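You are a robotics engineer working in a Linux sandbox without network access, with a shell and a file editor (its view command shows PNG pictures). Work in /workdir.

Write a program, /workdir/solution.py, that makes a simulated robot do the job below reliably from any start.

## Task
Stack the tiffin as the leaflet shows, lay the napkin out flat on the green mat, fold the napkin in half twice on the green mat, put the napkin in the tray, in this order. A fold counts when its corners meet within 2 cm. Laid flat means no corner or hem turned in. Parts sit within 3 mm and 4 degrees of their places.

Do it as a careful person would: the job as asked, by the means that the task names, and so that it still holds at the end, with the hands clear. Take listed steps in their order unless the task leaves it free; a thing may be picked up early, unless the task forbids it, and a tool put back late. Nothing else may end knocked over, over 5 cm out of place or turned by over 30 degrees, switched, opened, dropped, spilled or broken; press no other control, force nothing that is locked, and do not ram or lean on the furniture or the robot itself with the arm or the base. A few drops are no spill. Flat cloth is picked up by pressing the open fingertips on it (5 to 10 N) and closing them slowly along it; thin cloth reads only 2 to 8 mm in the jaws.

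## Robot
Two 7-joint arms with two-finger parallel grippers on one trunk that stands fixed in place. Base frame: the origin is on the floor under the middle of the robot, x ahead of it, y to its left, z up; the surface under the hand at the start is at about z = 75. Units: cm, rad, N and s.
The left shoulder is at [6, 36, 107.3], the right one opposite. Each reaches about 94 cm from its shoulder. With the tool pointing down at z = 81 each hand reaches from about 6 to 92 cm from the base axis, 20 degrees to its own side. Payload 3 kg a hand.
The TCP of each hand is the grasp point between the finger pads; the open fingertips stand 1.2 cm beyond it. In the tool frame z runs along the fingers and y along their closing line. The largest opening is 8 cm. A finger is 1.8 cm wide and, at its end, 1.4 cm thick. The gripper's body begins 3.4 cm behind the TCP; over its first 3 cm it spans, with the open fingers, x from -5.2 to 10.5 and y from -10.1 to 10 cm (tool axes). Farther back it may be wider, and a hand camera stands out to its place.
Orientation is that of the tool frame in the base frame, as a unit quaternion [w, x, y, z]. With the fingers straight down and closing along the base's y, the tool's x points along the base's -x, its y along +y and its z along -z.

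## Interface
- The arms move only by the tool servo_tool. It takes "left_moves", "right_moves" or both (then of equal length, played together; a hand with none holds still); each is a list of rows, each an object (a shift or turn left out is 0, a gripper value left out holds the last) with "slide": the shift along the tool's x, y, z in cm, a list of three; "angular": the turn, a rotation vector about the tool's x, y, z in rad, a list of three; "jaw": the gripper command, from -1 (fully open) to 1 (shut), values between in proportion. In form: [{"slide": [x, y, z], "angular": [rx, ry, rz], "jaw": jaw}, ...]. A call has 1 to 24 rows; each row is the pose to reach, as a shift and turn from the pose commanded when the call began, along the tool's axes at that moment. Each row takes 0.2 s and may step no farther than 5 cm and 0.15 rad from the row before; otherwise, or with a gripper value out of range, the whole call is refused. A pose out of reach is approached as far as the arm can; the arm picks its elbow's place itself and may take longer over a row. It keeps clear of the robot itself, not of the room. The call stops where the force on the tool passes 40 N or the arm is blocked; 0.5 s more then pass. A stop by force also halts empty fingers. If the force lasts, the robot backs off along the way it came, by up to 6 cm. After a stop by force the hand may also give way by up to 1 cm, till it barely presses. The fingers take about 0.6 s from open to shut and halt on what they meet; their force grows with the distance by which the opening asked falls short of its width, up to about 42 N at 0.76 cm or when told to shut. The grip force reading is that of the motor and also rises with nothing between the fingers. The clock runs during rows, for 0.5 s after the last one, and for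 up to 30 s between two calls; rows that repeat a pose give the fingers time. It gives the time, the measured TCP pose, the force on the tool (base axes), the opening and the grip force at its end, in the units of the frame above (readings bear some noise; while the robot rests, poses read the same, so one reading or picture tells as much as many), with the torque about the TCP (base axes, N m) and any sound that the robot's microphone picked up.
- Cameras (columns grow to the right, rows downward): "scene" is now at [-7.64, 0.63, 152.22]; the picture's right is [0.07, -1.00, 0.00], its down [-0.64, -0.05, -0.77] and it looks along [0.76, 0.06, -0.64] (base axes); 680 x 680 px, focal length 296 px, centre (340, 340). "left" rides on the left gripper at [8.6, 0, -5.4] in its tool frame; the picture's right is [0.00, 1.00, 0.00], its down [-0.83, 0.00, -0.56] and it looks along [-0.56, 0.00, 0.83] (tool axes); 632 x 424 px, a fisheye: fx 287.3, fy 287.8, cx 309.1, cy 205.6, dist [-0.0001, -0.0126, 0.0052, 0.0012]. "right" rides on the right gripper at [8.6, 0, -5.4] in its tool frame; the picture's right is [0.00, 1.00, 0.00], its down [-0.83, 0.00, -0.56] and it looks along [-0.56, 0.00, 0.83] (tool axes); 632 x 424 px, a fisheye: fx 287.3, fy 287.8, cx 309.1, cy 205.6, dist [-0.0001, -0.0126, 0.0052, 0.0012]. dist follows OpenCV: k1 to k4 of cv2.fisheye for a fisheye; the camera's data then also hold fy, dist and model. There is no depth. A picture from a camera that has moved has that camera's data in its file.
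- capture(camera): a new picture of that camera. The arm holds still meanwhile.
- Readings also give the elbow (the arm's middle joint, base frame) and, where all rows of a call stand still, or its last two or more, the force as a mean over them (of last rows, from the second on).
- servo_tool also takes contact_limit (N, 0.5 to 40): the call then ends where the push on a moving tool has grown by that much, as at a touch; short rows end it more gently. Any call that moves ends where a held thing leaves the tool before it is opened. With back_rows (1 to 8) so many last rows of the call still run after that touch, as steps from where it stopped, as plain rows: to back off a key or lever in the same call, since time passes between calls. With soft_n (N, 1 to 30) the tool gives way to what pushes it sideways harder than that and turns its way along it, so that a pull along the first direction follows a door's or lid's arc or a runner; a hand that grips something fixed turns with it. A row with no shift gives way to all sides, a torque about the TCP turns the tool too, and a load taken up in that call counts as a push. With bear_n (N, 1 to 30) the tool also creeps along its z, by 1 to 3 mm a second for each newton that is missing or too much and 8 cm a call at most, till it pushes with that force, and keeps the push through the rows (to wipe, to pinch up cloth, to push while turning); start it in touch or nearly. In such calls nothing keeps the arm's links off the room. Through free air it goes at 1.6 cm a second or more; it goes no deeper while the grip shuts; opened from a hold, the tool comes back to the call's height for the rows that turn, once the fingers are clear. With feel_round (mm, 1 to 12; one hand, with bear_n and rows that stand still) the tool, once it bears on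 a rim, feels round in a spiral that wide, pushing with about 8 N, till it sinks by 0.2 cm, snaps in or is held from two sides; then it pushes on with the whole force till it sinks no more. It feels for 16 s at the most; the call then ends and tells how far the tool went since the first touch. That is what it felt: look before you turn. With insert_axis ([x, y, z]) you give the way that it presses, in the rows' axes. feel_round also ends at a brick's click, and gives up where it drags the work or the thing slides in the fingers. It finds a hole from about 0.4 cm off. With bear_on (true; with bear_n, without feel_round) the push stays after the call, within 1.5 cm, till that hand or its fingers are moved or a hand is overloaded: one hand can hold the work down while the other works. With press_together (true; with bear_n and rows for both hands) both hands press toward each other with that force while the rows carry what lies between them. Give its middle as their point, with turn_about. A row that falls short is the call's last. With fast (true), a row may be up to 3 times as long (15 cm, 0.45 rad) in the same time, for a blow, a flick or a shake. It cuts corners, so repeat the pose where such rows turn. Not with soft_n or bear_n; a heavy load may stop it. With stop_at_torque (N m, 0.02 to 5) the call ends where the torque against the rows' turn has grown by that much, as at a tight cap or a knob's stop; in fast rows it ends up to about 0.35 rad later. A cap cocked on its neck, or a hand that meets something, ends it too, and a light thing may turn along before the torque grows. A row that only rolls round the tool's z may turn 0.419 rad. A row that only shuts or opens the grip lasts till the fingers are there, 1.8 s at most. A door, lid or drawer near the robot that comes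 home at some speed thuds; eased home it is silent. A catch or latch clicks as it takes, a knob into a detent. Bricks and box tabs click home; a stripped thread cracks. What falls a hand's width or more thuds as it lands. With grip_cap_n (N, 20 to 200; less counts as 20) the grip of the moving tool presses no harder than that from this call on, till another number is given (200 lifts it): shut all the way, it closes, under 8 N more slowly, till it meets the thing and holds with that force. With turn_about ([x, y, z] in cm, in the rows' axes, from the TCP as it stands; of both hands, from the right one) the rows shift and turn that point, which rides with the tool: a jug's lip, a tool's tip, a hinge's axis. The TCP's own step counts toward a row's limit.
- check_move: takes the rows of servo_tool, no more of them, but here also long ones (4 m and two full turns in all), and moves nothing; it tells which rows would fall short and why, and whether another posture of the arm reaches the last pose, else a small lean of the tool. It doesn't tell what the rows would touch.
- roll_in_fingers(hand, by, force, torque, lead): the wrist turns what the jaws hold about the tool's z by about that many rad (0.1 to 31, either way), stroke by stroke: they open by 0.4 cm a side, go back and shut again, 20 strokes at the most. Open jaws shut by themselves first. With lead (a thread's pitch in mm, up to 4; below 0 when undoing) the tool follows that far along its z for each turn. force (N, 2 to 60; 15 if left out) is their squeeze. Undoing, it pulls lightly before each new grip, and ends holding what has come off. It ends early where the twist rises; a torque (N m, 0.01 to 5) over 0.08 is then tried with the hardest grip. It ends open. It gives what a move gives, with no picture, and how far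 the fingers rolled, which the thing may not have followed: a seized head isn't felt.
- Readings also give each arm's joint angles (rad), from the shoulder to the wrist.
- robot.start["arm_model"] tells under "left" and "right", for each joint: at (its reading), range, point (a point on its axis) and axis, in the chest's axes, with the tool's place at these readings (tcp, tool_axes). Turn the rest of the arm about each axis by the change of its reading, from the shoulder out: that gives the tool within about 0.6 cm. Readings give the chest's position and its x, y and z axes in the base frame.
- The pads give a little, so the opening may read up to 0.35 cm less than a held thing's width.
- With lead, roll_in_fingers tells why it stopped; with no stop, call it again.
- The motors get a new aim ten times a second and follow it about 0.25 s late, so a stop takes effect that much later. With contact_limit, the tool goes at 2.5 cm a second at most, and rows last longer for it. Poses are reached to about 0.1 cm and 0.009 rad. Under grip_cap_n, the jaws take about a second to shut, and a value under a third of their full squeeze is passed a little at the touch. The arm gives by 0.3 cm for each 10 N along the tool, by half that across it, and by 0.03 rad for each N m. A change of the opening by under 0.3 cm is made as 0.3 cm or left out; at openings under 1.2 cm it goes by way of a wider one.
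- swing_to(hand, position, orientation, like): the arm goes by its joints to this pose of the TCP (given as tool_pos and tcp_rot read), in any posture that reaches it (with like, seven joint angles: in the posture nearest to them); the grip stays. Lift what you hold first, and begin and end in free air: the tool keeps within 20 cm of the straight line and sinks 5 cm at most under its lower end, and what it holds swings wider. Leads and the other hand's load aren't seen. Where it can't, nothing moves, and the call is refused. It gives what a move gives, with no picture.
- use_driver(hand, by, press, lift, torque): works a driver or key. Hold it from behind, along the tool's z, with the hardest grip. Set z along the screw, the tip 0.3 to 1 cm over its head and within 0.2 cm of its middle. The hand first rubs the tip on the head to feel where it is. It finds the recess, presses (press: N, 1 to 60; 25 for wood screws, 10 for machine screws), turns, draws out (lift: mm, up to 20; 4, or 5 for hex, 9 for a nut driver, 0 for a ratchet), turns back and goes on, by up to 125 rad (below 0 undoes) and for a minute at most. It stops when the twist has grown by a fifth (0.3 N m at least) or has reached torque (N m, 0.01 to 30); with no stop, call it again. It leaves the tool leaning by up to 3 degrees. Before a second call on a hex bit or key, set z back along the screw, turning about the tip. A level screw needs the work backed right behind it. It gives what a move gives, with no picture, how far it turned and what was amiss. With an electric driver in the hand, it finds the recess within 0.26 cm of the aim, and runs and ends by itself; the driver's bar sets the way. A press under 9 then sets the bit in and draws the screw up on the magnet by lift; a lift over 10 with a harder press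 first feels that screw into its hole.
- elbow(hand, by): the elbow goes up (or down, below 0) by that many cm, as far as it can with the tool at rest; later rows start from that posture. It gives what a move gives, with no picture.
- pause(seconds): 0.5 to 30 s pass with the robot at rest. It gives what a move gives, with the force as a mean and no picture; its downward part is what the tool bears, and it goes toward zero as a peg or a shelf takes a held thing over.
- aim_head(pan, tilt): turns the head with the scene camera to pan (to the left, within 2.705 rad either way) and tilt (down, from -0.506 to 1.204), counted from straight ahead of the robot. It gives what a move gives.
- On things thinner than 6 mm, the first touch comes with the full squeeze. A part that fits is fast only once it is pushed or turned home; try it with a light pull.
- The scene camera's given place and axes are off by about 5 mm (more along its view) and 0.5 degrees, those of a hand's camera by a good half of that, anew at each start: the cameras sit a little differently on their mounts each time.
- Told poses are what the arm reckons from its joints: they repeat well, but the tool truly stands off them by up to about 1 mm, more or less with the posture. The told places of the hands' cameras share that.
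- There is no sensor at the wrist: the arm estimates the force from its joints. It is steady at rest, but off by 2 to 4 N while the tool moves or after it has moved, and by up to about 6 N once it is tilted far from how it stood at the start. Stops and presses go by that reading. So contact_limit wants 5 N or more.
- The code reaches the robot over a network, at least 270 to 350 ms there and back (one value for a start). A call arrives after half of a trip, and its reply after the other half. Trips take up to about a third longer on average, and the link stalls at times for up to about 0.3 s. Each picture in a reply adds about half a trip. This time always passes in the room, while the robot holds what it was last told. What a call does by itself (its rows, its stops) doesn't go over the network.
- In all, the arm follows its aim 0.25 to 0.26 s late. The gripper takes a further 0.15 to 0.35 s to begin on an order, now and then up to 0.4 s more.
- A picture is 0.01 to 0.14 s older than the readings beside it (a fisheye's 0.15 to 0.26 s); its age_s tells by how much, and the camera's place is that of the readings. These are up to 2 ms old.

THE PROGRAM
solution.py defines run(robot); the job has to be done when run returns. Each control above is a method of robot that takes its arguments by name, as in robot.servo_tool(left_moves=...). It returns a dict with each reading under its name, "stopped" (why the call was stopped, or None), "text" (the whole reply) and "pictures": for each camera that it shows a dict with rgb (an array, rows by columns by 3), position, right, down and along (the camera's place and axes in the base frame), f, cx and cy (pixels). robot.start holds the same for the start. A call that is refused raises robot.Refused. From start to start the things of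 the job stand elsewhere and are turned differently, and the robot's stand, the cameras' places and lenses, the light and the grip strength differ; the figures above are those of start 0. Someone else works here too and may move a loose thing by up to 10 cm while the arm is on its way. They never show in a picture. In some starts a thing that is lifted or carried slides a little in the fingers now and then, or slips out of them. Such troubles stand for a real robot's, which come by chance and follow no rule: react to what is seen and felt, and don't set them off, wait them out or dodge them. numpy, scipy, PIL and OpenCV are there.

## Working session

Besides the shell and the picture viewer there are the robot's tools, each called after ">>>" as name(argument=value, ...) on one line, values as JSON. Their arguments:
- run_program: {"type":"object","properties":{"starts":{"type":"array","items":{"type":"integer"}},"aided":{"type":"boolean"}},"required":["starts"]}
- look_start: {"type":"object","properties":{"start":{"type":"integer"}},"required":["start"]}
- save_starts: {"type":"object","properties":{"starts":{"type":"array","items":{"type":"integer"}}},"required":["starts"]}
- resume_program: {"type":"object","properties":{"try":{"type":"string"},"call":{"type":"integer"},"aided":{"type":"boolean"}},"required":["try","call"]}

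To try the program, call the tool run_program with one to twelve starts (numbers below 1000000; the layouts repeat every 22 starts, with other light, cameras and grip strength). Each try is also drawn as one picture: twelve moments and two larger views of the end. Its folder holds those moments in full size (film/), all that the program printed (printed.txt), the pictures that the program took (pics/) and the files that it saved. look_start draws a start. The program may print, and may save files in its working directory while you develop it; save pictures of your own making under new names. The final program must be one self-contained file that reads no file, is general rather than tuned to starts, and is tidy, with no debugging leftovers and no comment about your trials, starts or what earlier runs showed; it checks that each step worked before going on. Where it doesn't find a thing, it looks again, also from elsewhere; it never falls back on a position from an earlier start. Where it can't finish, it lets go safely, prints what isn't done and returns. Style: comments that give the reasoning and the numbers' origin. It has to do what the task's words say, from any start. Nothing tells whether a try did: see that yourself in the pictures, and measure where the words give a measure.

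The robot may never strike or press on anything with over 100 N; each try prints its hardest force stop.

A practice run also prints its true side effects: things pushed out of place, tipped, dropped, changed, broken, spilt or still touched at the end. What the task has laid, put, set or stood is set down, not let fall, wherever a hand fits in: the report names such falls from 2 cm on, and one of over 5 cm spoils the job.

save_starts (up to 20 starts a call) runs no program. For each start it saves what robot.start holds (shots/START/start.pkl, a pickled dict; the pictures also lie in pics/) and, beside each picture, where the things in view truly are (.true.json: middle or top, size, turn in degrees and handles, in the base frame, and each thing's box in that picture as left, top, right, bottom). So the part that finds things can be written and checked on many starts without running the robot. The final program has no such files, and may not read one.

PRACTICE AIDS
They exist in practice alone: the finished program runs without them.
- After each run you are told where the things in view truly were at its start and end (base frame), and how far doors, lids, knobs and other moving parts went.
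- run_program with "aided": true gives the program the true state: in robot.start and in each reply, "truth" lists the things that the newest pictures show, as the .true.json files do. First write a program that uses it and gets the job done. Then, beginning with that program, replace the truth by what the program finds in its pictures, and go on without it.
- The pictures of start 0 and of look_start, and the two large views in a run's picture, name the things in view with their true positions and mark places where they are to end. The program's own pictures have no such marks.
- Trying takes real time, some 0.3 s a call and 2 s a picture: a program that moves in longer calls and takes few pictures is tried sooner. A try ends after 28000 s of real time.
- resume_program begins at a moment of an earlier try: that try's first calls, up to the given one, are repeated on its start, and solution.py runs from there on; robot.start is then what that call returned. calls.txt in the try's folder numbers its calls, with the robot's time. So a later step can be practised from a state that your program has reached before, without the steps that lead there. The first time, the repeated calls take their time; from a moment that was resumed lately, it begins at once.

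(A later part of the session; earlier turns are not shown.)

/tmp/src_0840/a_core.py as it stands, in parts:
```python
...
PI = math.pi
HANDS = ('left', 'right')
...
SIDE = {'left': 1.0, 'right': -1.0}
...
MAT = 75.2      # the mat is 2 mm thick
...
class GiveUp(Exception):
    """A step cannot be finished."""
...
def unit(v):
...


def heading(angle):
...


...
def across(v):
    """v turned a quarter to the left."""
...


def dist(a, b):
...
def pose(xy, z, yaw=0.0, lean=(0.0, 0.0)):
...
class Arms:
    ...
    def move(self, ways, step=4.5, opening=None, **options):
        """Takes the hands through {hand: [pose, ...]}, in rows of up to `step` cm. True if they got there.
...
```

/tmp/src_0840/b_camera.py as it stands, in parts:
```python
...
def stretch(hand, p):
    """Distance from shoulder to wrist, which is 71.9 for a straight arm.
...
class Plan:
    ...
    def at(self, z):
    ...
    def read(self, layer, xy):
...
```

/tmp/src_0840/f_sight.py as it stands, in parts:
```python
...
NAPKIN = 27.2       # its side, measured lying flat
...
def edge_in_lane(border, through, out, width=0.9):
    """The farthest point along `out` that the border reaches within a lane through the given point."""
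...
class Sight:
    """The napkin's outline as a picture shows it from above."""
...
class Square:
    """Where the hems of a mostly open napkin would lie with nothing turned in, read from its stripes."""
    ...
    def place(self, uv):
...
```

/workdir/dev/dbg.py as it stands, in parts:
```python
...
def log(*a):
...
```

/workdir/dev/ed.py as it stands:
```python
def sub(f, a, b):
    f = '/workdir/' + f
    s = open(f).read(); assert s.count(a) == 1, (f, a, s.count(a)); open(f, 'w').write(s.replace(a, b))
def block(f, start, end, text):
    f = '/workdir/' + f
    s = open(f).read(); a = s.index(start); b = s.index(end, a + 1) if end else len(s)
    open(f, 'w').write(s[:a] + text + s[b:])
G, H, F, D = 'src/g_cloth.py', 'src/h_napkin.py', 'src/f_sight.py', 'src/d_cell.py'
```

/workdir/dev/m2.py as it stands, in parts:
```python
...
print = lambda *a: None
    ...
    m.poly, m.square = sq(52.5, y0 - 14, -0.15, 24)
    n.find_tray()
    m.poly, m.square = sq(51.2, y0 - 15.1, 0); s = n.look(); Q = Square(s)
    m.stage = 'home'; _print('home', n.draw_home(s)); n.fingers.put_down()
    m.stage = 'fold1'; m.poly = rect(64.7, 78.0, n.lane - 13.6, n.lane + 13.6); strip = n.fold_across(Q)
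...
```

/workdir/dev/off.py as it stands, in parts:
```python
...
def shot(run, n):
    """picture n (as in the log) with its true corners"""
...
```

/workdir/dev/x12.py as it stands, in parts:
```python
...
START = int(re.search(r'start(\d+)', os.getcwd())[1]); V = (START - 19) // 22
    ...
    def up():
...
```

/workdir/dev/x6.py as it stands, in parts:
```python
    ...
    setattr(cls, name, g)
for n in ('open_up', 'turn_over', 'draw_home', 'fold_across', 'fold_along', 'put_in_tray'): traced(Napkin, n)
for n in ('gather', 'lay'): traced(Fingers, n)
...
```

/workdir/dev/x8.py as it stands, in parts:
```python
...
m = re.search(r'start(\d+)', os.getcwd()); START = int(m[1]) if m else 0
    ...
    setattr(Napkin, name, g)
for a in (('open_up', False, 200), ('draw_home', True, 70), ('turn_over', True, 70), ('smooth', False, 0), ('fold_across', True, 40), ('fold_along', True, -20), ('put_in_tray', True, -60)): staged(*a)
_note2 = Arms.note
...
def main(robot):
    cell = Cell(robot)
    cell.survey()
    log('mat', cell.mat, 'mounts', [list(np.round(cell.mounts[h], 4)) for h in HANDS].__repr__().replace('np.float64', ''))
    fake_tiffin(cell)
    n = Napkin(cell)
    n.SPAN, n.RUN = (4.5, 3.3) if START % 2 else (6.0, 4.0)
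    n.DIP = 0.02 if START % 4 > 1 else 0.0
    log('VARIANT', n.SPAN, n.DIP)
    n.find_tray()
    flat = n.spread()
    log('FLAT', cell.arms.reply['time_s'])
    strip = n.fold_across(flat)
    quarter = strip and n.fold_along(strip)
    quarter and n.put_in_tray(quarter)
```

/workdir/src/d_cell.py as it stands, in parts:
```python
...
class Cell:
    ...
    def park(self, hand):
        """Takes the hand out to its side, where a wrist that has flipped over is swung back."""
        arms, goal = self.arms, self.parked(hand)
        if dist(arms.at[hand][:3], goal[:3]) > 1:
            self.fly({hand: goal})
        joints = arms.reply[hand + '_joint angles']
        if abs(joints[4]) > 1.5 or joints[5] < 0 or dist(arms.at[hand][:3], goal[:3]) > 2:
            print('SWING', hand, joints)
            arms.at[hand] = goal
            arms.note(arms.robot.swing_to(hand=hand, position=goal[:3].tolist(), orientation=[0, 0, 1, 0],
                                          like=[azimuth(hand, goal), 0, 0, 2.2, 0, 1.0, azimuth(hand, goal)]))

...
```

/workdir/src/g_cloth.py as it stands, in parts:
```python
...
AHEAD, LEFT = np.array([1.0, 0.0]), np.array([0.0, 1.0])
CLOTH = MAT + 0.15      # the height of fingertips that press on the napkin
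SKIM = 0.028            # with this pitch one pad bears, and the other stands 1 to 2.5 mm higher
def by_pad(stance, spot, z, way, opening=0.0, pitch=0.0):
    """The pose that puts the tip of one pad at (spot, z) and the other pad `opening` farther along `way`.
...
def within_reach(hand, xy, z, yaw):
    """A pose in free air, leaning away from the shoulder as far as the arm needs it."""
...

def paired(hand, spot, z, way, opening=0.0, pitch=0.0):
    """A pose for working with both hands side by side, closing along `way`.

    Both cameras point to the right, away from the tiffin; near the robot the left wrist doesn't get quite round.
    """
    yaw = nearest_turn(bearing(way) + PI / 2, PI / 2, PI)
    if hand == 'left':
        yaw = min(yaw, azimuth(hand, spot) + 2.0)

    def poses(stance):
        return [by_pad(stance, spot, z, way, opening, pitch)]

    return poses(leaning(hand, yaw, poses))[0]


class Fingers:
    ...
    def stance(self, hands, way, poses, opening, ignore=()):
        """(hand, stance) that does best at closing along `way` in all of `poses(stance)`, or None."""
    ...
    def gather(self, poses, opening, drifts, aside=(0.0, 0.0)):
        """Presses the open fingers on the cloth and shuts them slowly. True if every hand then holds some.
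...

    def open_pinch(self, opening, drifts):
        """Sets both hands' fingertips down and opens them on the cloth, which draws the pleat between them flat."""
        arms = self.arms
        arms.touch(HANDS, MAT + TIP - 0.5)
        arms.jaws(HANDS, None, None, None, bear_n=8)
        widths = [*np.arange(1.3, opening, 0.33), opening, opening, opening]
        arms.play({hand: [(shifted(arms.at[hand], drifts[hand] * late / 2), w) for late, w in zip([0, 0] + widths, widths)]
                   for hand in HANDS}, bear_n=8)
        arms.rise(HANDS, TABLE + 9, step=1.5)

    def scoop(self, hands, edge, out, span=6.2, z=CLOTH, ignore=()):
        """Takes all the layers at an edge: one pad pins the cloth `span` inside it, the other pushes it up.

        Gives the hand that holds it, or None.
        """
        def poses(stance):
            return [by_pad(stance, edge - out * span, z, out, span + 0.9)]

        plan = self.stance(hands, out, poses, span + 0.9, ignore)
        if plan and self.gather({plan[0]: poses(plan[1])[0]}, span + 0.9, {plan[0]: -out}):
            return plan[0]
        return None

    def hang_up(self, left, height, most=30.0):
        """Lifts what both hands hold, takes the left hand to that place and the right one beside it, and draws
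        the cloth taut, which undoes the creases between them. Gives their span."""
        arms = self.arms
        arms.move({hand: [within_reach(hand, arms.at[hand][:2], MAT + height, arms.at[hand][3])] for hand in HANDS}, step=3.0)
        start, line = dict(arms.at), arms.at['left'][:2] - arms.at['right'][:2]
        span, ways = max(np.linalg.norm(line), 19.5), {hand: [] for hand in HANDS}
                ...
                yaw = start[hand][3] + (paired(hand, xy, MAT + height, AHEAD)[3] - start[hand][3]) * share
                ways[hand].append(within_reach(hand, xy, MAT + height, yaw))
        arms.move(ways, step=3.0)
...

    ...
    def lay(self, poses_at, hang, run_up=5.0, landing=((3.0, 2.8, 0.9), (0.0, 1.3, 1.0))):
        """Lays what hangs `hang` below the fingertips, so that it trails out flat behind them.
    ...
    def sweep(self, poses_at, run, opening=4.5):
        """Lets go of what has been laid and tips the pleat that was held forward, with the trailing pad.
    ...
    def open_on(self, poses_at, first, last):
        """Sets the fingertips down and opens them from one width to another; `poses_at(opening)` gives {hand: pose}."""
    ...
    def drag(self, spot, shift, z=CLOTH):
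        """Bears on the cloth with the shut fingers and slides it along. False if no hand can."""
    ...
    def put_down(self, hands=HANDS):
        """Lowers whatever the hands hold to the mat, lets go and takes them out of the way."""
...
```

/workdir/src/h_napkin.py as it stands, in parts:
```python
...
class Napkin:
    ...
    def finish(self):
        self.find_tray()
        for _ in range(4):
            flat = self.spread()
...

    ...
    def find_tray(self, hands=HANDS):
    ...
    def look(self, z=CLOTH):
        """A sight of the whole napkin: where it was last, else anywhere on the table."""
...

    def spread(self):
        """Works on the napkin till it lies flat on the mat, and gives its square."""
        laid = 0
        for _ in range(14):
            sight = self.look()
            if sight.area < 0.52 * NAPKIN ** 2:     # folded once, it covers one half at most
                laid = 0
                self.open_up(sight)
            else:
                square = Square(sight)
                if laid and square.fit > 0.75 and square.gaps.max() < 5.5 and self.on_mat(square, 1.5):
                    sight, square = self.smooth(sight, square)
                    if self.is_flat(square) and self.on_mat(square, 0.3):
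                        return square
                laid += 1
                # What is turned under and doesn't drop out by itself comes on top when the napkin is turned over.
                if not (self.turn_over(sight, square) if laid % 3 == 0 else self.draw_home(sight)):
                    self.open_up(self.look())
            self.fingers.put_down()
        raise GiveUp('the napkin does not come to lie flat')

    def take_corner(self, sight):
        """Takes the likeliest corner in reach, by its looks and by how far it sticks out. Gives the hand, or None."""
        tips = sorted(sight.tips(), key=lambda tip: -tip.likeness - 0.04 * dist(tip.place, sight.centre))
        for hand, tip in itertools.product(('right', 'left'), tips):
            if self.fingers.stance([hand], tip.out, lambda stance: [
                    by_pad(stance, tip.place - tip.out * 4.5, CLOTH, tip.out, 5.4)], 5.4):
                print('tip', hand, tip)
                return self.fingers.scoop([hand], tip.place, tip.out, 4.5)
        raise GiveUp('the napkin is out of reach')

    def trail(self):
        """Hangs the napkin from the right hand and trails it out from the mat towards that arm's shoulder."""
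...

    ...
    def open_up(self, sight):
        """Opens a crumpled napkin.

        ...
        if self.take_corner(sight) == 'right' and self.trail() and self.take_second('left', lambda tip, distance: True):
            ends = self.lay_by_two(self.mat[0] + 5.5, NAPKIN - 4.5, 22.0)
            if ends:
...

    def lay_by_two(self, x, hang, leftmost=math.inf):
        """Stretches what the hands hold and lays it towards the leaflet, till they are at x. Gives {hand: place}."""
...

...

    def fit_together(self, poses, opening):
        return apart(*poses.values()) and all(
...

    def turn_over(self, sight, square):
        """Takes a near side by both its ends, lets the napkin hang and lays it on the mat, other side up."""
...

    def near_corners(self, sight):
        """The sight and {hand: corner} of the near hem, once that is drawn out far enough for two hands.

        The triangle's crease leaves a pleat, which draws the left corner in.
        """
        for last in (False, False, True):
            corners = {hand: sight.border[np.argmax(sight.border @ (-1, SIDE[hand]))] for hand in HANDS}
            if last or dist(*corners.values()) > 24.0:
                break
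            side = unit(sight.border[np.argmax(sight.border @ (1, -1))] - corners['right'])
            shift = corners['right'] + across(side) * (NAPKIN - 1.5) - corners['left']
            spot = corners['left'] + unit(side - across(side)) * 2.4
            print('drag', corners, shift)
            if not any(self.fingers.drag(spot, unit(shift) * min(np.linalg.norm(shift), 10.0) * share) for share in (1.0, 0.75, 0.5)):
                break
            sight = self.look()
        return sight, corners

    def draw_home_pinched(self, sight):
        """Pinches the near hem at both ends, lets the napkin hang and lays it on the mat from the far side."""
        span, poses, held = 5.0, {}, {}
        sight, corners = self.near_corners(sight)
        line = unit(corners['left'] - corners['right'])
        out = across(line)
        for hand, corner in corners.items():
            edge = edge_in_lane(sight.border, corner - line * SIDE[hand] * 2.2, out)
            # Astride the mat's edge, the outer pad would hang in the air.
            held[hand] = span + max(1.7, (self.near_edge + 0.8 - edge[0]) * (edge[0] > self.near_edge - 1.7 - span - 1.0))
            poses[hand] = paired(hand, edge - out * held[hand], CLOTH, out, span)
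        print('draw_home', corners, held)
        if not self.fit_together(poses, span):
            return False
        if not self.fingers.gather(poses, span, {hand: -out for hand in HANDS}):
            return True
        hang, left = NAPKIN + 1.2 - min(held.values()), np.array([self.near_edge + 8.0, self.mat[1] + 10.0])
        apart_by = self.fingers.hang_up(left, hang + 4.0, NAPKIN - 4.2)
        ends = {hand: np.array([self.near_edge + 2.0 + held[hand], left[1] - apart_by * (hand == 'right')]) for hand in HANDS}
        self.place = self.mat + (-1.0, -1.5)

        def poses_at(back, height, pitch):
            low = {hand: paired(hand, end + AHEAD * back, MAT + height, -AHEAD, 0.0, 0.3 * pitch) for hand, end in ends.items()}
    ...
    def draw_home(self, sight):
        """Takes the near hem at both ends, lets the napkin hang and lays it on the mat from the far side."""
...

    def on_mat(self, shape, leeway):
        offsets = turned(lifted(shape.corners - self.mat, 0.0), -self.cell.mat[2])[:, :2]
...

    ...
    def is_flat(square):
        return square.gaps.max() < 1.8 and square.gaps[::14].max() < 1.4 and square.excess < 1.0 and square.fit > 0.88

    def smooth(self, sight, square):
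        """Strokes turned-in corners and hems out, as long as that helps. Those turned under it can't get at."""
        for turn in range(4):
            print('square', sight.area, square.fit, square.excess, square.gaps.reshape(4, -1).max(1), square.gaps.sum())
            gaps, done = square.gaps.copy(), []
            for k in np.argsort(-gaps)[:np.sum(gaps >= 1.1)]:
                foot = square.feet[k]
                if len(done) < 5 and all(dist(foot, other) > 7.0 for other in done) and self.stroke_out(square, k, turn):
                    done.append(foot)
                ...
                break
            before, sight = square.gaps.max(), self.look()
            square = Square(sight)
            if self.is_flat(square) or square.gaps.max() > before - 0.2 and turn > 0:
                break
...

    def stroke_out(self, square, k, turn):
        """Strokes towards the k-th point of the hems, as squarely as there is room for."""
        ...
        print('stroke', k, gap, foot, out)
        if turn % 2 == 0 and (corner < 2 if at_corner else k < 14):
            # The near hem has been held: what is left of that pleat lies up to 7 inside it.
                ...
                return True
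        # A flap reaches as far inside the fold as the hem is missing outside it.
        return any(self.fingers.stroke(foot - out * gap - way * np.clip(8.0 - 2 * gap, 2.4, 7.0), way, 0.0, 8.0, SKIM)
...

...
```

```bash
cd /workdir && cat > /tmp/e.py <<'EOF'
exec(open('/workdir/dev/ed.py').read())
sub(G, '''def paired(hand''', '''def aloft(hand, xy, z, yaw):
    """A pose for holding the napkin up. Near the robot the fingers lean back; else the upper arm would, and turn over."""
    for lean in np.arange(0.0, 0.56, 0.05):
        p = pose(xy, z, yaw, AHEAD * -lean)
        if stretch(hand, p) > 46.0:
            break
    return p if lean else within_reach(hand, xy, z, yaw)


def paired(hand''')
sub(G, "arms.move({hand: [within_reach(hand, arms.at[hand][:2], MAT + height, arms.at[hand][3])] for hand in HANDS}, step=3.0)",
       "arms.move({hand: [within_reach(hand, arms.at[hand][:2], MAT + 8.0, arms.at[hand][3]),\n                          aloft(hand, arms.at[hand][:2], MAT + height, arms.at[hand][3])] for hand in HANDS}, step=3.0)")
sub(G, "ways[hand].append(within_reach(hand, xy, MAT + height, yaw))", "ways[hand].append(aloft(hand, xy, MAT + height, yaw))")
block(G, "    def open_pinch(self", "    def scoop(self", "")
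sub(D, "if abs(joints[4]) > 1.5 or", "if np.abs(joints[:5:2]).max() > 1.5 or")
sub(D, "where a wrist that has flipped over", "where a shoulder or wrist that has turned over")
block(H, "    def spread(self", "    def trail(self", '''    def spread(self):
        """Works on the napkin till it lies flat on the mat, and gives its square."""
        turned_over = False
        for _ in range(14):
            sight = self.look()
            wide = sight.area > 0.52 * NAPKIN ** 2      # folded once, it covers one half at most
            if wide and turned_over:
                square = Square(sight)
                if square.fit > 0.75 and square.gaps.max() < 7.0 and self.on_mat(square, 1.5):
                    sight, square = self.smooth(sight, square)
                    if self.is_flat(square) and self.on_mat(square, 0.3):
                        return square
            turned_over = wide and self.turn_over(sight)
            if not turned_over:
                self.open_up(self.look() if wide else sight)
            self.fingers.put_down()
        raise GiveUp('the napkin does not come to lie flat')

    def take_corner(self, sight):
        """Takes the best corner in reach: by its looks, by how far it sticks out and how near it is. Gives the hand, or None."""
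        tips = sorted(sight.tips(), key=lambda tip: 0.02 * tip.place[0] - tip.likeness - 0.04 * dist(tip.place, sight.centre))
        for hand, tip in itertools.product(('right', 'left'), tips):
            if self.fingers.stance([hand], tip.out, lambda stance: [
                    by_pad(stance, tip.place - tip.out * 4.5, CLOTH, tip.out, 5.4)], 5.4):
                print('tip', hand, tip, [(t.place, t.likeness) for t in tips])
                return self.fingers.scoop([hand], tip.place, tip.out, 4.5)
        raise GiveUp('the napkin is out of reach')

''')
sub(H, "self.lay_by_two(self.mat[0] + 5.5, NAPKIN - 4.5, 22.0)", "self.lay_by_two(self.mat[0] + 5.5, NAPKIN - 4.5)")
block(H, "    def lay_by_two(self", "    def fit_together", '''    def lay_by_two(self, x, hang, most=30.0):
        """Stretches what the hands hold and lays it towards the leaflet, till they are at x. Gives {hand: place}."""
        left = np.array([x, self.mat[1] + 10.0])        # the left hand's body then just passes the tiffin
        span = min(self.fingers.hang_up(left - AHEAD * (hang + 5.0), hang + 3.0, most), 26.0)
        self.place = left - (9.0, 11.5)
        return self.lay_pair({'left': left, 'right': left - LEFT * span}, hang)

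    def lay_pair(self, ends, hang):
        def poses_at(back, height, pitch):
            low = {hand: paired(hand, end - AHEAD * back, MAT + height, AHEAD, 0.0, 0.33 * pitch) for hand, end in ends.items()}
            return low if height < 18 else {hand: aloft(hand, p[:2], p[2], p[3]) for hand, p in low.items()}

        return ends if self.fingers.lay(poses_at, hang) else {}

    def release(self, ends, run):
        if ends:
            self.fingers.sweep(lambda ahead, height, opening: {
                hand: paired(hand, end + AHEAD * ahead, MAT + height, AHEAD, opening, 0.35) for hand, end in ends.items()}, run, 3.5)

''')
block(H, "    def turn_over(self", "    def on_mat(self", '''    def near_corners(self, sight):
        """The sight and {hand: corner} of the near hem, once that is drawn out far enough for two hands.

        The triangle's crease leaves a pleat, which draws the left corner in.
        """
        for last in (False, False, True):
            corners = {hand: sight.border[np.argmax(sight.border @ (-1, SIDE[hand]))] for hand in HANDS}
            print('near', corners, [(t.place, t.likeness) for t in sight.tips()])
            if last or dist(*corners.values()) > 24.0 \\
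                    or not any(tip.likeness > 0.5 and dist(tip.place, corners['left']) < 2.0 for tip in sight.tips()):
                break
            side = unit(sight.border[np.argmax(sight.border @ (1, -1))] - corners['right'])
            shift = corners['right'] + across(side) * (NAPKIN - 1.5) - corners['left']
            spot = corners['left'] + unit(side - across(side)) * 2.4
            print('drag', corners, shift)
            if not any(self.fingers.drag(spot, unit(shift) * min(np.linalg.norm(shift), 10.0) * share) for share in (1.0, 0.75, 0.5)):
                break
            sight = self.look()
        return sight, corners

    SPAN, RUN, PIN = 4.5, 3.3, 10.0

    def turn_over(self, sight):
        """Takes the near hem at both ends, lets the napkin hang and lays it on the mat, other side up.

        So the hem that was held ends folded back on top, where a stroke turns it out; laid with the same
        side up, it would be tucked under. False if the hands don't fit.
        """
        span, fingers = self.SPAN, self.fingers
        sight, corners = self.near_corners(sight)
        line = unit(corners['left'] - corners['right'])
        out = across(line)
        poses = {hand: paired(hand, edge_in_lane(sight.border, corner - line * SIDE[hand] * 2.2, out) - out * span, CLOTH, out, span + 0.9)
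                 for hand, corner in corners.items()}
        if not self.fit_together(poses, span + 0.9):
            return False
        if fingers.gather(poses, span + 0.9, {hand: -out for hand in HANDS}):
            ends = self.lay_by_two(self.near_edge + 1.0 + NAPKIN - span, NAPKIN - span, NAPKIN - 4.2)
            self.release(ends, self.RUN)
            if ends:
                fingers.open_on(lambda opening: {hand: paired(hand, end + AHEAD * (span - self.PIN), CLOTH, AHEAD, opening, SKIM)
                                                 for hand, end in ends.items()}, 0.0, 8.0)
        return True

''')
block(H, "        if turn % 2 == 0 and (corner", "        # A flap reaches", "")
sub(H, "self.stroke_out(square, k, turn)", "self.stroke_out(square, k)")
sub(H, "def stroke_out(self, square, k, turn)", "def stroke_out(self, square, k)")
sub(H, "if self.is_flat(square) or square.gaps.max() > before - 0.2 and turn > 0:", "if self.is_flat(square) or square.gaps.sum() > before - 2.0:")
sub(H, "before, sight = square.gaps.max(), self.look()", "before, sight = square.gaps.sum(), self.look()")
sub(H, "for turn in range(4):", "for _ in range(4):")
sub(H, "square.gaps.max() < 1.8 and square.gaps[::14].max() < 1.4", "square.gaps.max() < 1.5 and square.gaps[::14].max() < 1.2")
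sub(H, "print('square', sight.area, square.fit, square.excess, square.gaps.reshape(4, -1).max(1), square.gaps.sum())\n            gaps", "print('square', sight.area, square.fit, square.excess, square.gaps.reshape(4, -1).max(1), square.gaps[::14], square.gaps.sum())\n            gaps")
sub(H, "print('square', sight.area, square.fit, square.excess, square.gaps.reshape(4, -1).max(1), square.gaps.sum())\n        return", "print('square', sight.area, square.fit, square.excess, square.gaps.reshape(4, -1).max(1), square.gaps[::14], square.gaps.sum())\n        return")
sub('dev/x6.py', "'turn_over', 'draw_home', ", "'turn_over', ")
sub('dev/x8.py', "('draw_home', True, 70), ", "")
block('dev/x8.py', "    n.SPAN, n.RUN =", "    n.find_tray()", '''    n.SPAN, n.RUN = [(4.5, 3.3), (4.5, 5.0), (6.0, 4.0), (6.0, 6.0)][START % 4]
    log('VARIANT', n.SPAN, n.RUN)
''')
sub('dev/m2.py', "n.draw_home(s)", "n.turn_over(s)")
EOF
python3 /tmp/e.py && cat >> dev/m2.py <<'EOF'
    m.worst = {}; m.stage = 'open'; m.poly = np.array([(83,-24),(87.7,-24),(89,-30),(91.6,-40.3),(82,-44.5),(75,-34),(83,-29)]) + (0, y0 - 2.5); n.place = m.poly.mean(0); s = n.look()
    n.take_corner(s); n.trail(); hold = cell.arms.at['right'][:2]; spot = hold + heading(0.6) * 24
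    n.fingers.gather({'left': paired('left', spot, CLOTH, heading(0.7 + PI / 2), 5.4)}, 5.4, {'left': np.zeros(2)}); n.release(n.lay_by_two(n.mat[0] + 5.5, 22.7), 3.0); n.fingers.put_down()
    for k, v in m.worst.items(): _print('   ', k, v)
EOF
python3 dev/m2.py 2>&1 | sed 's/np.float64//g; s/array//g' | cut -c1-250; python3 - <<'EOF'
exec(open('/workdir/dev/off.py').read())
for r in ('066_start76','066_start86','066_start74','066_start82','066_start84','066_start77','061_start65','061_start66','061_start70'):
    P,C=shot(r,11); S=Sight(P,C[:,:2].mean(0))
    t=sorted(S.tips(), key=lambda tip: 0.02 * tip.place[0] - tip.likeness - 0.04 * dist(tip.place, S.centre))
    P,C=shot(r,14); S2=Sight(P,C[:,:2].mean(0)); c=S2.border[np.argmax(S2.border@(-1,1))]
    print(r,[(x.place.round(0).tolist(),round(-0.02 * x.place[0] + x.likeness + 0.04 * dist(x.place, S.centre),2)) for x in t[:3]], [round(x.likeness,2) for x in S2.tips() if dist(x.place,c)<2])
EOF
```

```text
home True
True
True
2.5 t 281
home True
True
True
-7.5 t 252
home True
True
True
12.5 t 272
    ('open', 'hands') ((-2.78), ([ 55.42,  14.12, 100.9 ,   0.7 ,   0.  ,  -0.  ]), ([ 37.35,  -1.5 , 100.9 ,   0.6 ,  -0.4 ,   0.  ]))
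home True
True
True
22.5 t 277
    ('home', 'right', 'clear') ((0.03), ([78.59,  9.09, 76.73,  1.57,  0.35,  0.28]))
066_start76 [([75.0, -34.0], np.float64(-0.42)), ([83.0, -24.0], np.float64(-0.5)), ([88.0, -24.0], np.float64(-0.66))] [np.float64(0.41)]
066_start86 [([75.0, -24.0], np.float64(-0.38)), ([83.0, -14.0], np.float64(-0.47)), ([88.0, -14.0], np.float64(-0.73))] [np.float64(0.58)]
066_start74 [([75.0, -34.0], np.float64(-0.42)), ([83.0, -24.0], np.float64(-0.47)), ([88.0, -25.0], np.float64(-0.7))] [np.float64(0.92)]
066_start82 [([75.0, -24.0], np.float64(-0.4)), ([83.0, -14.0], np.float64(-0.47)), ([88.0, -15.0], np.float64(-0.68))] [np.float64(0.52)]
066_start84 [([75.0, -24.0], np.float64(-0.37)), ([83.0, -14.0], np.float64(-0.51)), ([88.0, -15.0], np.float64(-0.71))] [np.float64(0.92)]
066_start77 [([75.0, -24.0], np.float64(-0.37)), ([83.0, -14.0], np.float64(-0.5)), ([88.0, -15.0], np.float64(-0.7))] [np.float64(0.88)]
061_start65 [([75.0, -34.0], np.float64(-0.38)), ([83.0, -24.0], np.float64(-0.48)), ([88.0, -25.0], np.float64(-0.7))] [np.float64(0.88)]
061_start66 [([75.0, -34.0], np.float64(-0.38)), ([83.0, -24.0], np.float64(-0.47)), ([88.0, -25.0], np.float64(-0.71))] [np.float64(0.84)]
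061_start70 [([75.0, -34.0], np.float64(-0.39)), ([83.0, -24.0], np.float64(-0.47)), ([88.0, -25.0], np.float64(-0.7))] [np.float64(0.61)]
```

```bash
cd /workdir; wc -l src/*.py; ls dev; cat dev/mk.sh; cat dev/x6*.py dev/x8*.py 2>/dev/null || cat dev/x6 dev/x8
```

```text
  159 src/a_core.py
  225 src/b_camera.py
   69 src/c_find.py
  121 src/d_cell.py
  241 src/e_tiffin.py
  194 src/f_sight.py
  259 src/g_cloth.py
  357 src/h_napkin.py
 1625 total
aid.py
base.py
brief.py
cal039.pkl
cam.py
crop.py
dbg.py
e1.py
e2.py
e3.py
e4.py
e5.py
e6.py
e7.py
e8.py
e9.py
ed.py
ids.py
last.sh
last2.py
m2.py
m3.py
mk.sh
mock.py
mockbase.py
mont.py
off.py
ov.py
prim.py
r.sh
seq.py
short.sh
t1.py
t10.py
t11.py
t12.py
t13.py
t14.py
t15.py
t16.py
t17.py
t2.py
t3.py
t4.py
t5.py
t6.py
t7.py
t8.py
t9.py
tif.py
x1.py
x10.py
x11.py
x12.py
x2.py
x3.py
x4.py
x5.py
x6.py
x7.py
x8.py
x9.py
y1.py
y2.py
z.py
#!/bin/bash
cd /workdir; cat src/[a-y]_*.py dev/dbg.py $(for x in "$@"; do echo dev/$x.py; done) > solution.py; python3 -c "import ast;ast.parse(open('solution.py').read())"
print = log
VARIANT = 0
NPIC = [0]
def picture(self, hand):
    r = self.arms.robot.capture(camera=hand); NPIC[0] += 1
    t = truth(r, 'napkin')
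    if t and self.mat is not None:
        c = np.array(t['own_corners'])
        log('  pic%d' % NPIC[0], hand[0], 't%d' % self.arms.reply['time_s'], ' '.join('%.1f,%.1f,%.1f' % (p[0], p[1], p[2] - 75.2) for p in c), 'open', t['lies_open'], 'top %.1f' % (t['top_z'] - 75.2), 'sides', np.round(np.linalg.norm(c - np.roll(c, -1, 0), axis=1), 1), 'max %.1f' % np.linalg.norm(c[:, None] - c, axis=-1).max())
    return Picture(r['pictures'][hand], self.arms.at[hand], self.arms.width(hand), self.mounts[hand])
Cell.picture = picture
def traced(cls, name):
    f = getattr(cls, name)
    def g(self, *a, **k):
        if cls is Napkin: log('>', name)
        r = f(self, *a, **k)
        if cls is not Napkin: log('   .', name, r, [round(self.arms.width(h), 2) for h in HANDS])
        return r
    setattr(cls, name, g)
for n in ('open_up', 'turn_over', 'fold_across', 'fold_along', 'put_in_tray'): traced(Napkin, n)
for n in ('gather', 'lay'): traced(Fingers, n)
def fake_tiffin(cell):
    t = Tiffin(cell); t.axis = cell.mat[:2] + (-8.5, 24.5); t.bail = 0.0; t.count = 4; t.note_obstacles()
def main(robot):
    cell = Cell(robot)
    cell.survey()
    log('mat', cell.mat)
    fake_tiffin(cell)
    n = Napkin(cell)
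    n.find_tray()
    flat = n.spread()
    strip = n.fold_across(flat)
    quarter = strip and n.fold_along(strip)
    quarter and n.put_in_tray(quarter)
import os, re
LIMIT = 560
m = re.search(r'start(\d+)', os.getcwd()); START = int(m[1]) if m else 0
def peek(self, tag):
    log('   @', tag)
    self.cell.picture(min(HANDS, key=lambda h: self.arms.at[h][2] + 0.1 * abs(self.arms.at[h][1])))
def peeking(cls, name):
    f = getattr(cls, name)
    def g(self, *a, **k):
        r = f(self, *a, **k)
        if PEEK[0]: peek(self, name)
        return r
    setattr(cls, name, g)
PEEK = [False]
for n in ('gather', 'sweep', 'lay'): peeking(Fingers, n)
def staged(name, on, margin):
    f = getattr(Napkin, name)
    def g(self, *a, **k):
        if self.arms.reply['time_s'] > LIMIT - margin: raise GiveUp('time')
        PEEK[0] = on
        return f(self, *a, **k)
    setattr(Napkin, name, g)
for a in (('open_up', False, 200), ('turn_over', True, 70), ('smooth', False, 0), ('fold_across', True, 40), ('fold_along', True, -20), ('put_in_tray', True, -60)): staged(*a)
_note2 = Arms.note
def note2(self, r):
    if 'meet the other' in r['text'] or 'leant' in r['text']:
        for h in HANDS: log('   joints', h[0], r[h + '_tool_pos'], r[h + '_joint angles'], r[h + '_elbow'])
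    return _note2(self, r)
Arms.note = note2
def main(robot):
    cell = Cell(robot)
    cell.survey()
    log('mat', cell.mat, 'mounts', [list(np.round(cell.mounts[h], 4)) for h in HANDS].__repr__().replace('np.float64', ''))
    fake_tiffin(cell)
    n = Napkin(cell)
    n.SPAN, n.RUN = [(4.5, 3.3), (4.5, 5.0), (6.0, 4.0), (6.0, 6.0)][START % 4]
    log('VARIANT', n.SPAN, n.RUN)
    n.find_tray()
    flat = n.spread()
    log('FLAT', cell.arms.reply['time_s'])
    strip = n.fold_across(flat)
    quarter = strip and n.fold_along(strip)
    quarter and n.put_in_tray(quarter)
```

```bash
cd /workdir; cat src/g_cloth.py
```

```text
# ---------------------------------------------------------------- handling cloth

AHEAD, LEFT = np.array([1.0, 0.0]), np.array([0.0, 1.0])
CLOTH = MAT + 0.15      # the height of fingertips that press on the napkin
SKIM = 0.028            # with this pitch one pad bears, and the other stands 1 to 2.5 mm higher


def by_pad(stance, spot, z, way, opening=0.0, pitch=0.0):
    """The pose that puts the tip of one pad at (spot, z) and the other pad `opening` farther along `way`.

    The stance gives the yaw and a lean across the closing line; a pitch leans the fingers along `way`.
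    """
    p = pose(spot, z + 0.9 * np.linalg.norm(stance[4:]), stance[3], stance[4:] + way * pitch)
    _, y, fingers = tool_axes(p).T
    p[:3] += y * np.sign(y[:2] @ way) * opening / 2 - fingers * 1.2
    return p


def leaning(hand, yaw, poses, most=0.55):
    """The stance at this yaw that leans the least, yet reaches all of `poses(stance)` or comes nearest to it.

    It leans across the closing line, so that both pads stay on the surface. Towards the camera it can
    lean by 0.28 only before that meets the table.
    """
    stance = pose((0, 0), 0, yaw)
    side = np.sign(heading(yaw) @ heading(azimuth(hand, poses(stance)[-1])))
    for lean in np.arange(0.0, min(most, 0.28 if side > 0 else most) + 0.01, 0.04):
        stance = pose((0, 0), 0, yaw, heading(yaw) * side * lean)
        if all(stretch(hand, p) < 70.0 for p in poses(stance)):
            break
    return stance


def within_reach(hand, xy, z, yaw):
    """A pose in free air, leaning away from the shoulder as far as the arm needs it."""
    for lean in np.arange(0.0, 0.8, 0.05):
        p = pose(xy, z, yaw, heading(azimuth(hand, xy)) * lean)
        if stretch(hand, p) < 69.5:
            break
    return p


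def aloft(hand, xy, z, yaw):
    """A pose for holding the napkin up. Near the robot the fingers lean back; else the upper arm would, and turn over."""
    for lean in np.arange(0.0, 0.56, 0.05):
        p = pose(xy, z, yaw, AHEAD * -lean)
        if stretch(hand, p) > 46.0:
            break
    return p if lean else within_reach(hand, xy, z, yaw)


def paired(hand, spot, z, way, opening=0.0, pitch=0.0):
    """A pose for working with both hands side by side, closing along `way`.

    Both cameras point to the right, away from the tiffin; near the robot the left wrist doesn't get quite round.
    """
    yaw = nearest_turn(bearing(way) + PI / 2, PI / 2, PI)
    if hand == 'left':
        yaw = min(yaw, azimuth(hand, spot) + 2.0)

    def poses(stance):
        return [by_pad(stance, spot, z, way, opening, pitch)]

    return poses(leaning(hand, yaw, poses))[0]


class Fingers:
    """Takes, lays and smooths cloth."""

    def __init__(self, cell):
        self.cell, self.arms = cell, cell.arms

    def stance(self, hands, way, poses, opening, ignore=()):
        """(hand, stance) that does best at closing along `way` in all of `poses(stance)`, or None."""
        best, best_merit = None, -math.inf
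        busy = min(hands, key=lambda hand: abs(self.arms.at[hand][1]))
        for hand, half_turns in itertools.product(hands, range(-2, 3)):
            yaw = nearest_turn(bearing(way) + PI / 2, 0, PI) + half_turns * PI
            leans = [pose((0, 0), 0, yaw, heading(yaw) * lean) for lean in (-0.3, -0.15, 0.15, 0.28)]
            # Near its shoulder the forearm hangs almost straight down; a lean would make the wrist flip.
            for stance in [leaning(hand, yaw, poses)] + leans * (stretch(hand, poses(leans[1])[0]) > 45):
                if all(reaches(hand, p) for p in poses(stance)):
                    gap = min(self.cell.clearance(p, opening, ignore) for p in poses(stance))
                    merit = min(gap, 1.2) - 4 * np.linalg.norm(stance[4:]) - 0.1 * abs(yaw - self.arms.at[hand][3]) \
                        - 0.5 * (hand != busy)
                    if gap > 0.3 and merit > best_merit:
                        best, best_merit = (hand, stance), merit
        return best

    def approach(self, over, opening, aside=(0.0, 0.0)):
        """Takes the hands to {hand: pose}, a little over the cloth: straight there if they are near, else from above.

        A single hand may come down so far aside, and cover the rest of its way low over the table.
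        """
        arms, hand = self.arms, next(iter(over))
        if all(dist(arms.at[hand][:2], p[:2]) < 15 and abs(arms.at[hand][3] - p[3]) < 0.1 and arms.at[hand][2] < 85
               for hand, p in over.items()) and (len(over) > 1 or self.cell.out_of_the_way(OTHER[hand])):
            return arms.move({hand: [shifted(arms.at[hand], z=p[2]), p] for hand, p in over.items()}, opening=opening)
        if len(over) > 1:
            return self.cell.fly(over, opening=opening)
        return self.cell.travel(hand, shifted(over[hand], aside), opening=opening) \
            and (not np.any(aside) or arms.go(hand, over[hand], step=3.0))

    def press(self, poses, opening, force, aside=(0.0, 0.0)):
        """Sets the fingertips down in {hand: pose} and bears on them. False if they don't get there."""
        arms, hands = self.arms, list(poses)
        if not self.approach({hand: shifted(p, z=p[2] + 5.0) for hand, p in poses.items()}, opening, aside):
            return False
        if arms.move({hand: [shifted(p, z=p[2] + 1.2)] for hand, p in poses.items()}, step=1.0, contact_limit=8):
            arms.touch(hands, min(p[2] for p in poses.values()) - 0.7)
        return all(arms.at[hand][2] < p[2] + 3.0 for hand, p in poses.items()) \
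            and arms.jaws(hands, None, None, None, bear_n=force)

    def gather(self, poses, opening, drifts, aside=(0.0, 0.0)):
        """Presses the open fingers on the cloth and shuts them slowly. True if every hand then holds some.

        A hand follows its drift by half of what it closes: so the pad on that side stays where it is.
        """
        arms = self.arms
        if not self.press(poses, opening, 7, aside):
            return False
        for _ in range(4):
            width = max(arms.width(hand) for hand in poses)
            widths = [*np.arange(width - 0.3, 1.3, -0.3)[:21], 0, 0, 0]
            if not arms.play({hand: [(shifted(arms.at[hand], drifts[hand] * (width - w) / 2 * (width > 1.3)), w) for w in widths]
                              for hand in poses}, bear_n=7):
                arms.jaws(poses, None, None, None, None, bear_n=7)      # a stop takes the push off
            elif max(arms.width(hand) for hand in poses) < 0.6:
                break
        return all(arms.holds(hand) and arms.width(hand) < 2.0 for hand in poses)

    def scoop(self, hands, edge, out, span=6.2, z=CLOTH, ignore=()):
        """Takes all the layers at an edge: one pad pins the cloth `span` inside it, the other pushes it up.

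        Gives the hand that holds it, or None.
        """
        def poses(stance):
            return [by_pad(stance, edge - out * span, z, out, span + 0.9)]

        plan = self.stance(hands, out, poses, span + 0.9, ignore)
        if plan and self.gather({plan[0]: poses(plan[1])[0]}, span + 0.9, {plan[0]: -out}):
            return plan[0]
        return None

    def hang_up(self, left, height, most=30.0):
        """Lifts what both hands hold, takes the left hand to that place and the right one beside it, and draws
        the cloth taut, which undoes the creases between them. Gives their span."""
        arms = self.arms
        arms.move({hand: [within_reach(hand, arms.at[hand][:2], MAT + 8.0, arms.at[hand][3]),
                          aloft(hand, arms.at[hand][:2], MAT + height, arms.at[hand][3])] for hand in HANDS}, step=3.0)
        start, line = dict(arms.at), arms.at['left'][:2] - arms.at['right'][:2]
        span, ways = max(np.linalg.norm(line), 19.5), {hand: [] for hand in HANDS}
        for share in (0.33, 0.67, 1.0):
            spot = start['left'][:2] + (left - start['left'][:2]) * share
            line_now = heading(bearing(line) + (PI / 2 - bearing(line)) * share) * span
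            for hand, xy in zip(HANDS, (spot, spot - line_now)):
                yaw = start[hand][3] + (paired(hand, xy, MAT + height, AHEAD)[3] - start[hand][3]) * share
                ways[hand].append(aloft(hand, xy, MAT + height, yaw))
        arms.move(ways, step=3.0)
        # A hem is taut at about 23. A diagonal goes on giving, and past 30 the napkin narrows to a rope.
        slack = arms.go('right', shifted(arms.at['right'], LEFT * min(span - most, 0.0)), step=0.35, contact_limit=5)
        print('tight', span, dist(arms.at['left'][:2], arms.at['right'][:2]), arms.reply['left_wrist_force'], arms.reply['right_wrist_force'])
        return dist(arms.at['left'][:2], arms.at['right'][:2]) - 0.7 * (not slack)

    def let_go(self, hand):
        self.arms.jaws([hand], 2.5, 4.5, 4.5)
        self.arms.rise([hand], TABLE + 12, step=2.5)

    def lay(self, poses_at, hang, run_up=5.0, landing=((3.0, 2.8, 0.9), (0.0, 1.3, 1.0))):
        """Lays what hangs `hang` below the fingertips, so that it trails out flat behind them.

        `poses_at(back, height, pitch)` gives {hand: pose} that far short of the end and over the surface.
        """
        arms = self.arms
        start = poses_at(hang + run_up, hang + 3.0, 0.0)
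        arms.move({hand: [shifted(arms.at[hand], z=p[2]), p, p, p, p] for hand, p in start.items()}, step=2.5)
        path = [poses_at(*point) for point in ((hang + run_up - 1.0, hang + 1.0, 0.0), (0.57 * hang, 0.48 * hang, 0.6), *landing)]
        return all(arms.holds(hand) for hand in start) \
            and arms.move({hand: [poses[hand] for poses in path] for hand in start}, step=1.5) \
            and all(arms.holds(hand) for hand in start)

    def sweep(self, poses_at, run, opening=4.5):
        """Lets go of what has been laid and tips the pleat that was held forward, with the trailing pad.

        `poses_at(ahead, height, opening)` gives {hand: pose} with that pad so far on and over the surface.
        """
        arms = self.arms
        path = [(poses_at(0.0, 1.5, w), w) for w in (1.5, (1.5 + opening) / 2, opening, opening, opening)]
        path += [(poses_at(ahead, 1.3, opening), None) for ahead in np.linspace(0, run, math.ceil(run / 0.8) + 1)[1:]]
        hands = list(path[0][0])
        arms.play({hand: [(poses[hand], w) for poses, w in path] for hand in hands})
        arms.touch(hands, min(arms.at[hand][2] for hand in hands) - 1.5)
        arms.jaws(hands, None, None, None, bear_n=6)
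        lift = [poses_at(run - 0.3, 2.5, opening), poses_at(run - 2.0, 6.5, opening)]
        arms.move({hand: [poses[hand] for poses in lift] for hand in hands}, step=2.0)

    def open_on(self, poses_at, first, last):
        """Sets the fingertips down and opens them from one width to another; `poses_at(opening)` gives {hand: pose}."""
        arms, start = self.arms, poses_at(first)
        if not self.press(start, first, 6):
            return False
        # The jaws follow their orders two rows later than the arm, so the arm gets its own that much later.
        widths = [*np.arange(max(first + 0.5, 1.3), last, 0.5), last, last, last]
        path = [poses_at(late) for late in [first, first] + widths]
        arms.play({hand: [(arms.at[hand] + poses[hand] - p, w) for poses, w in zip(path, widths)]
                   for hand, p in start.items()}, bear_n=6)
        arms.rise(start, max(p[2] for p in start.values()) + 4.3, step=1.5)
        return True

    def stroke(self, pin, way, first, last, pitch=0.0, z=CLOTH):
        """Pins the cloth with one pad and strokes it along `way` with the other, from one opening to another.

        Level, the stroking pad draws a pleat out. With a slight pitch it skims over flat cloth,
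        so that it can't drag that along, and turns over only what lies folded back or stands up.
        """
        plan = self.stance(HANDS, way, lambda stance: [by_pad(stance, pin, z, way, w, pitch) for w in (first, last)], last)
        return bool(plan) and self.open_on(lambda w: {plan[0]: by_pad(plan[1], pin, z, way, w, pitch)}, first, last)

    def dab(self, spot, way, opening, z, slant):
        """Presses a fold down with both pads. They come in at a slant, so that it rolls outwards and not back."""
        def poses(stance):
            return [by_pad(stance, spot - way * opening / 2, z, way, opening)]

        plan = self.stance(HANDS, way, poses, opening)
        if plan:
            arms, hand, p = self.arms, plan[0], poses(plan[1])[0]
            if self.approach({hand: shifted(p, -slant, p[2] + 4.5)}, opening):
                arms.go(hand, shifted(p, -slant, p[2] + 2.0), shifted(p, z=p[2] + 0.5), step=0.8)
                arms.touch([hand], p[2] - 1.0)
                arms.jaws([hand], None, None, None, bear_n=8)
                arms.rise([hand], p[2] + 4.5, step=1.5)

    def drag(self, spot, shift, z=CLOTH):
        """Bears on the cloth with the shut fingers and slides it along. False if no hand can."""
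        for way in (AHEAD, LEFT, unit(AHEAD + LEFT), unit(AHEAD - LEFT)):
            def poses(stance):
                return [by_pad(stance, xy, z, way) for xy in (spot, spot + shift)]

            plan = self.stance(HANDS, way, poses, 0.0)
            if plan and self.press({plan[0]: poses(plan[1])[0]}, 0.0, 5):
                self.arms.go(plan[0], shifted(self.arms.at[plan[0]], shift), step=0.6, bear_n=5)
                self.arms.rise([plan[0]], z + 5.5, step=1.5, opening=1.5)
                return True
        return False

    def put_down(self, hands=HANDS):
        """Lowers whatever the hands hold to the mat, lets go and takes them out of the way."""
        arms = self.arms
        for hand in sorted(hands, key=arms.holds):
            if arms.holds(hand) and arms.at[hand][2] > TABLE + 8 and not arms.holds(OTHER[hand]) or \
                    arms.holds(hand) and hand == 'left' and arms.at[hand][1] > self.cell.mat[1] + 12:
                low = pose(self.cell.mat[:2] - (12, 0), MAT + 3.0, azimuth(hand, self.cell.mat[:2]))
                arms.go(hand, within_reach(hand, arms.at[hand][:2], TABLE + 40, arms.at[hand][3]),
                        within_reach(hand, low[:2] + (12, 0), TABLE + 40, low[3]), low, step=3.0)
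            if arms.holds(hand) or arms.at[hand][2] < TABLE + 8:
                self.let_go(hand)
            self.cell.park(hand)
```

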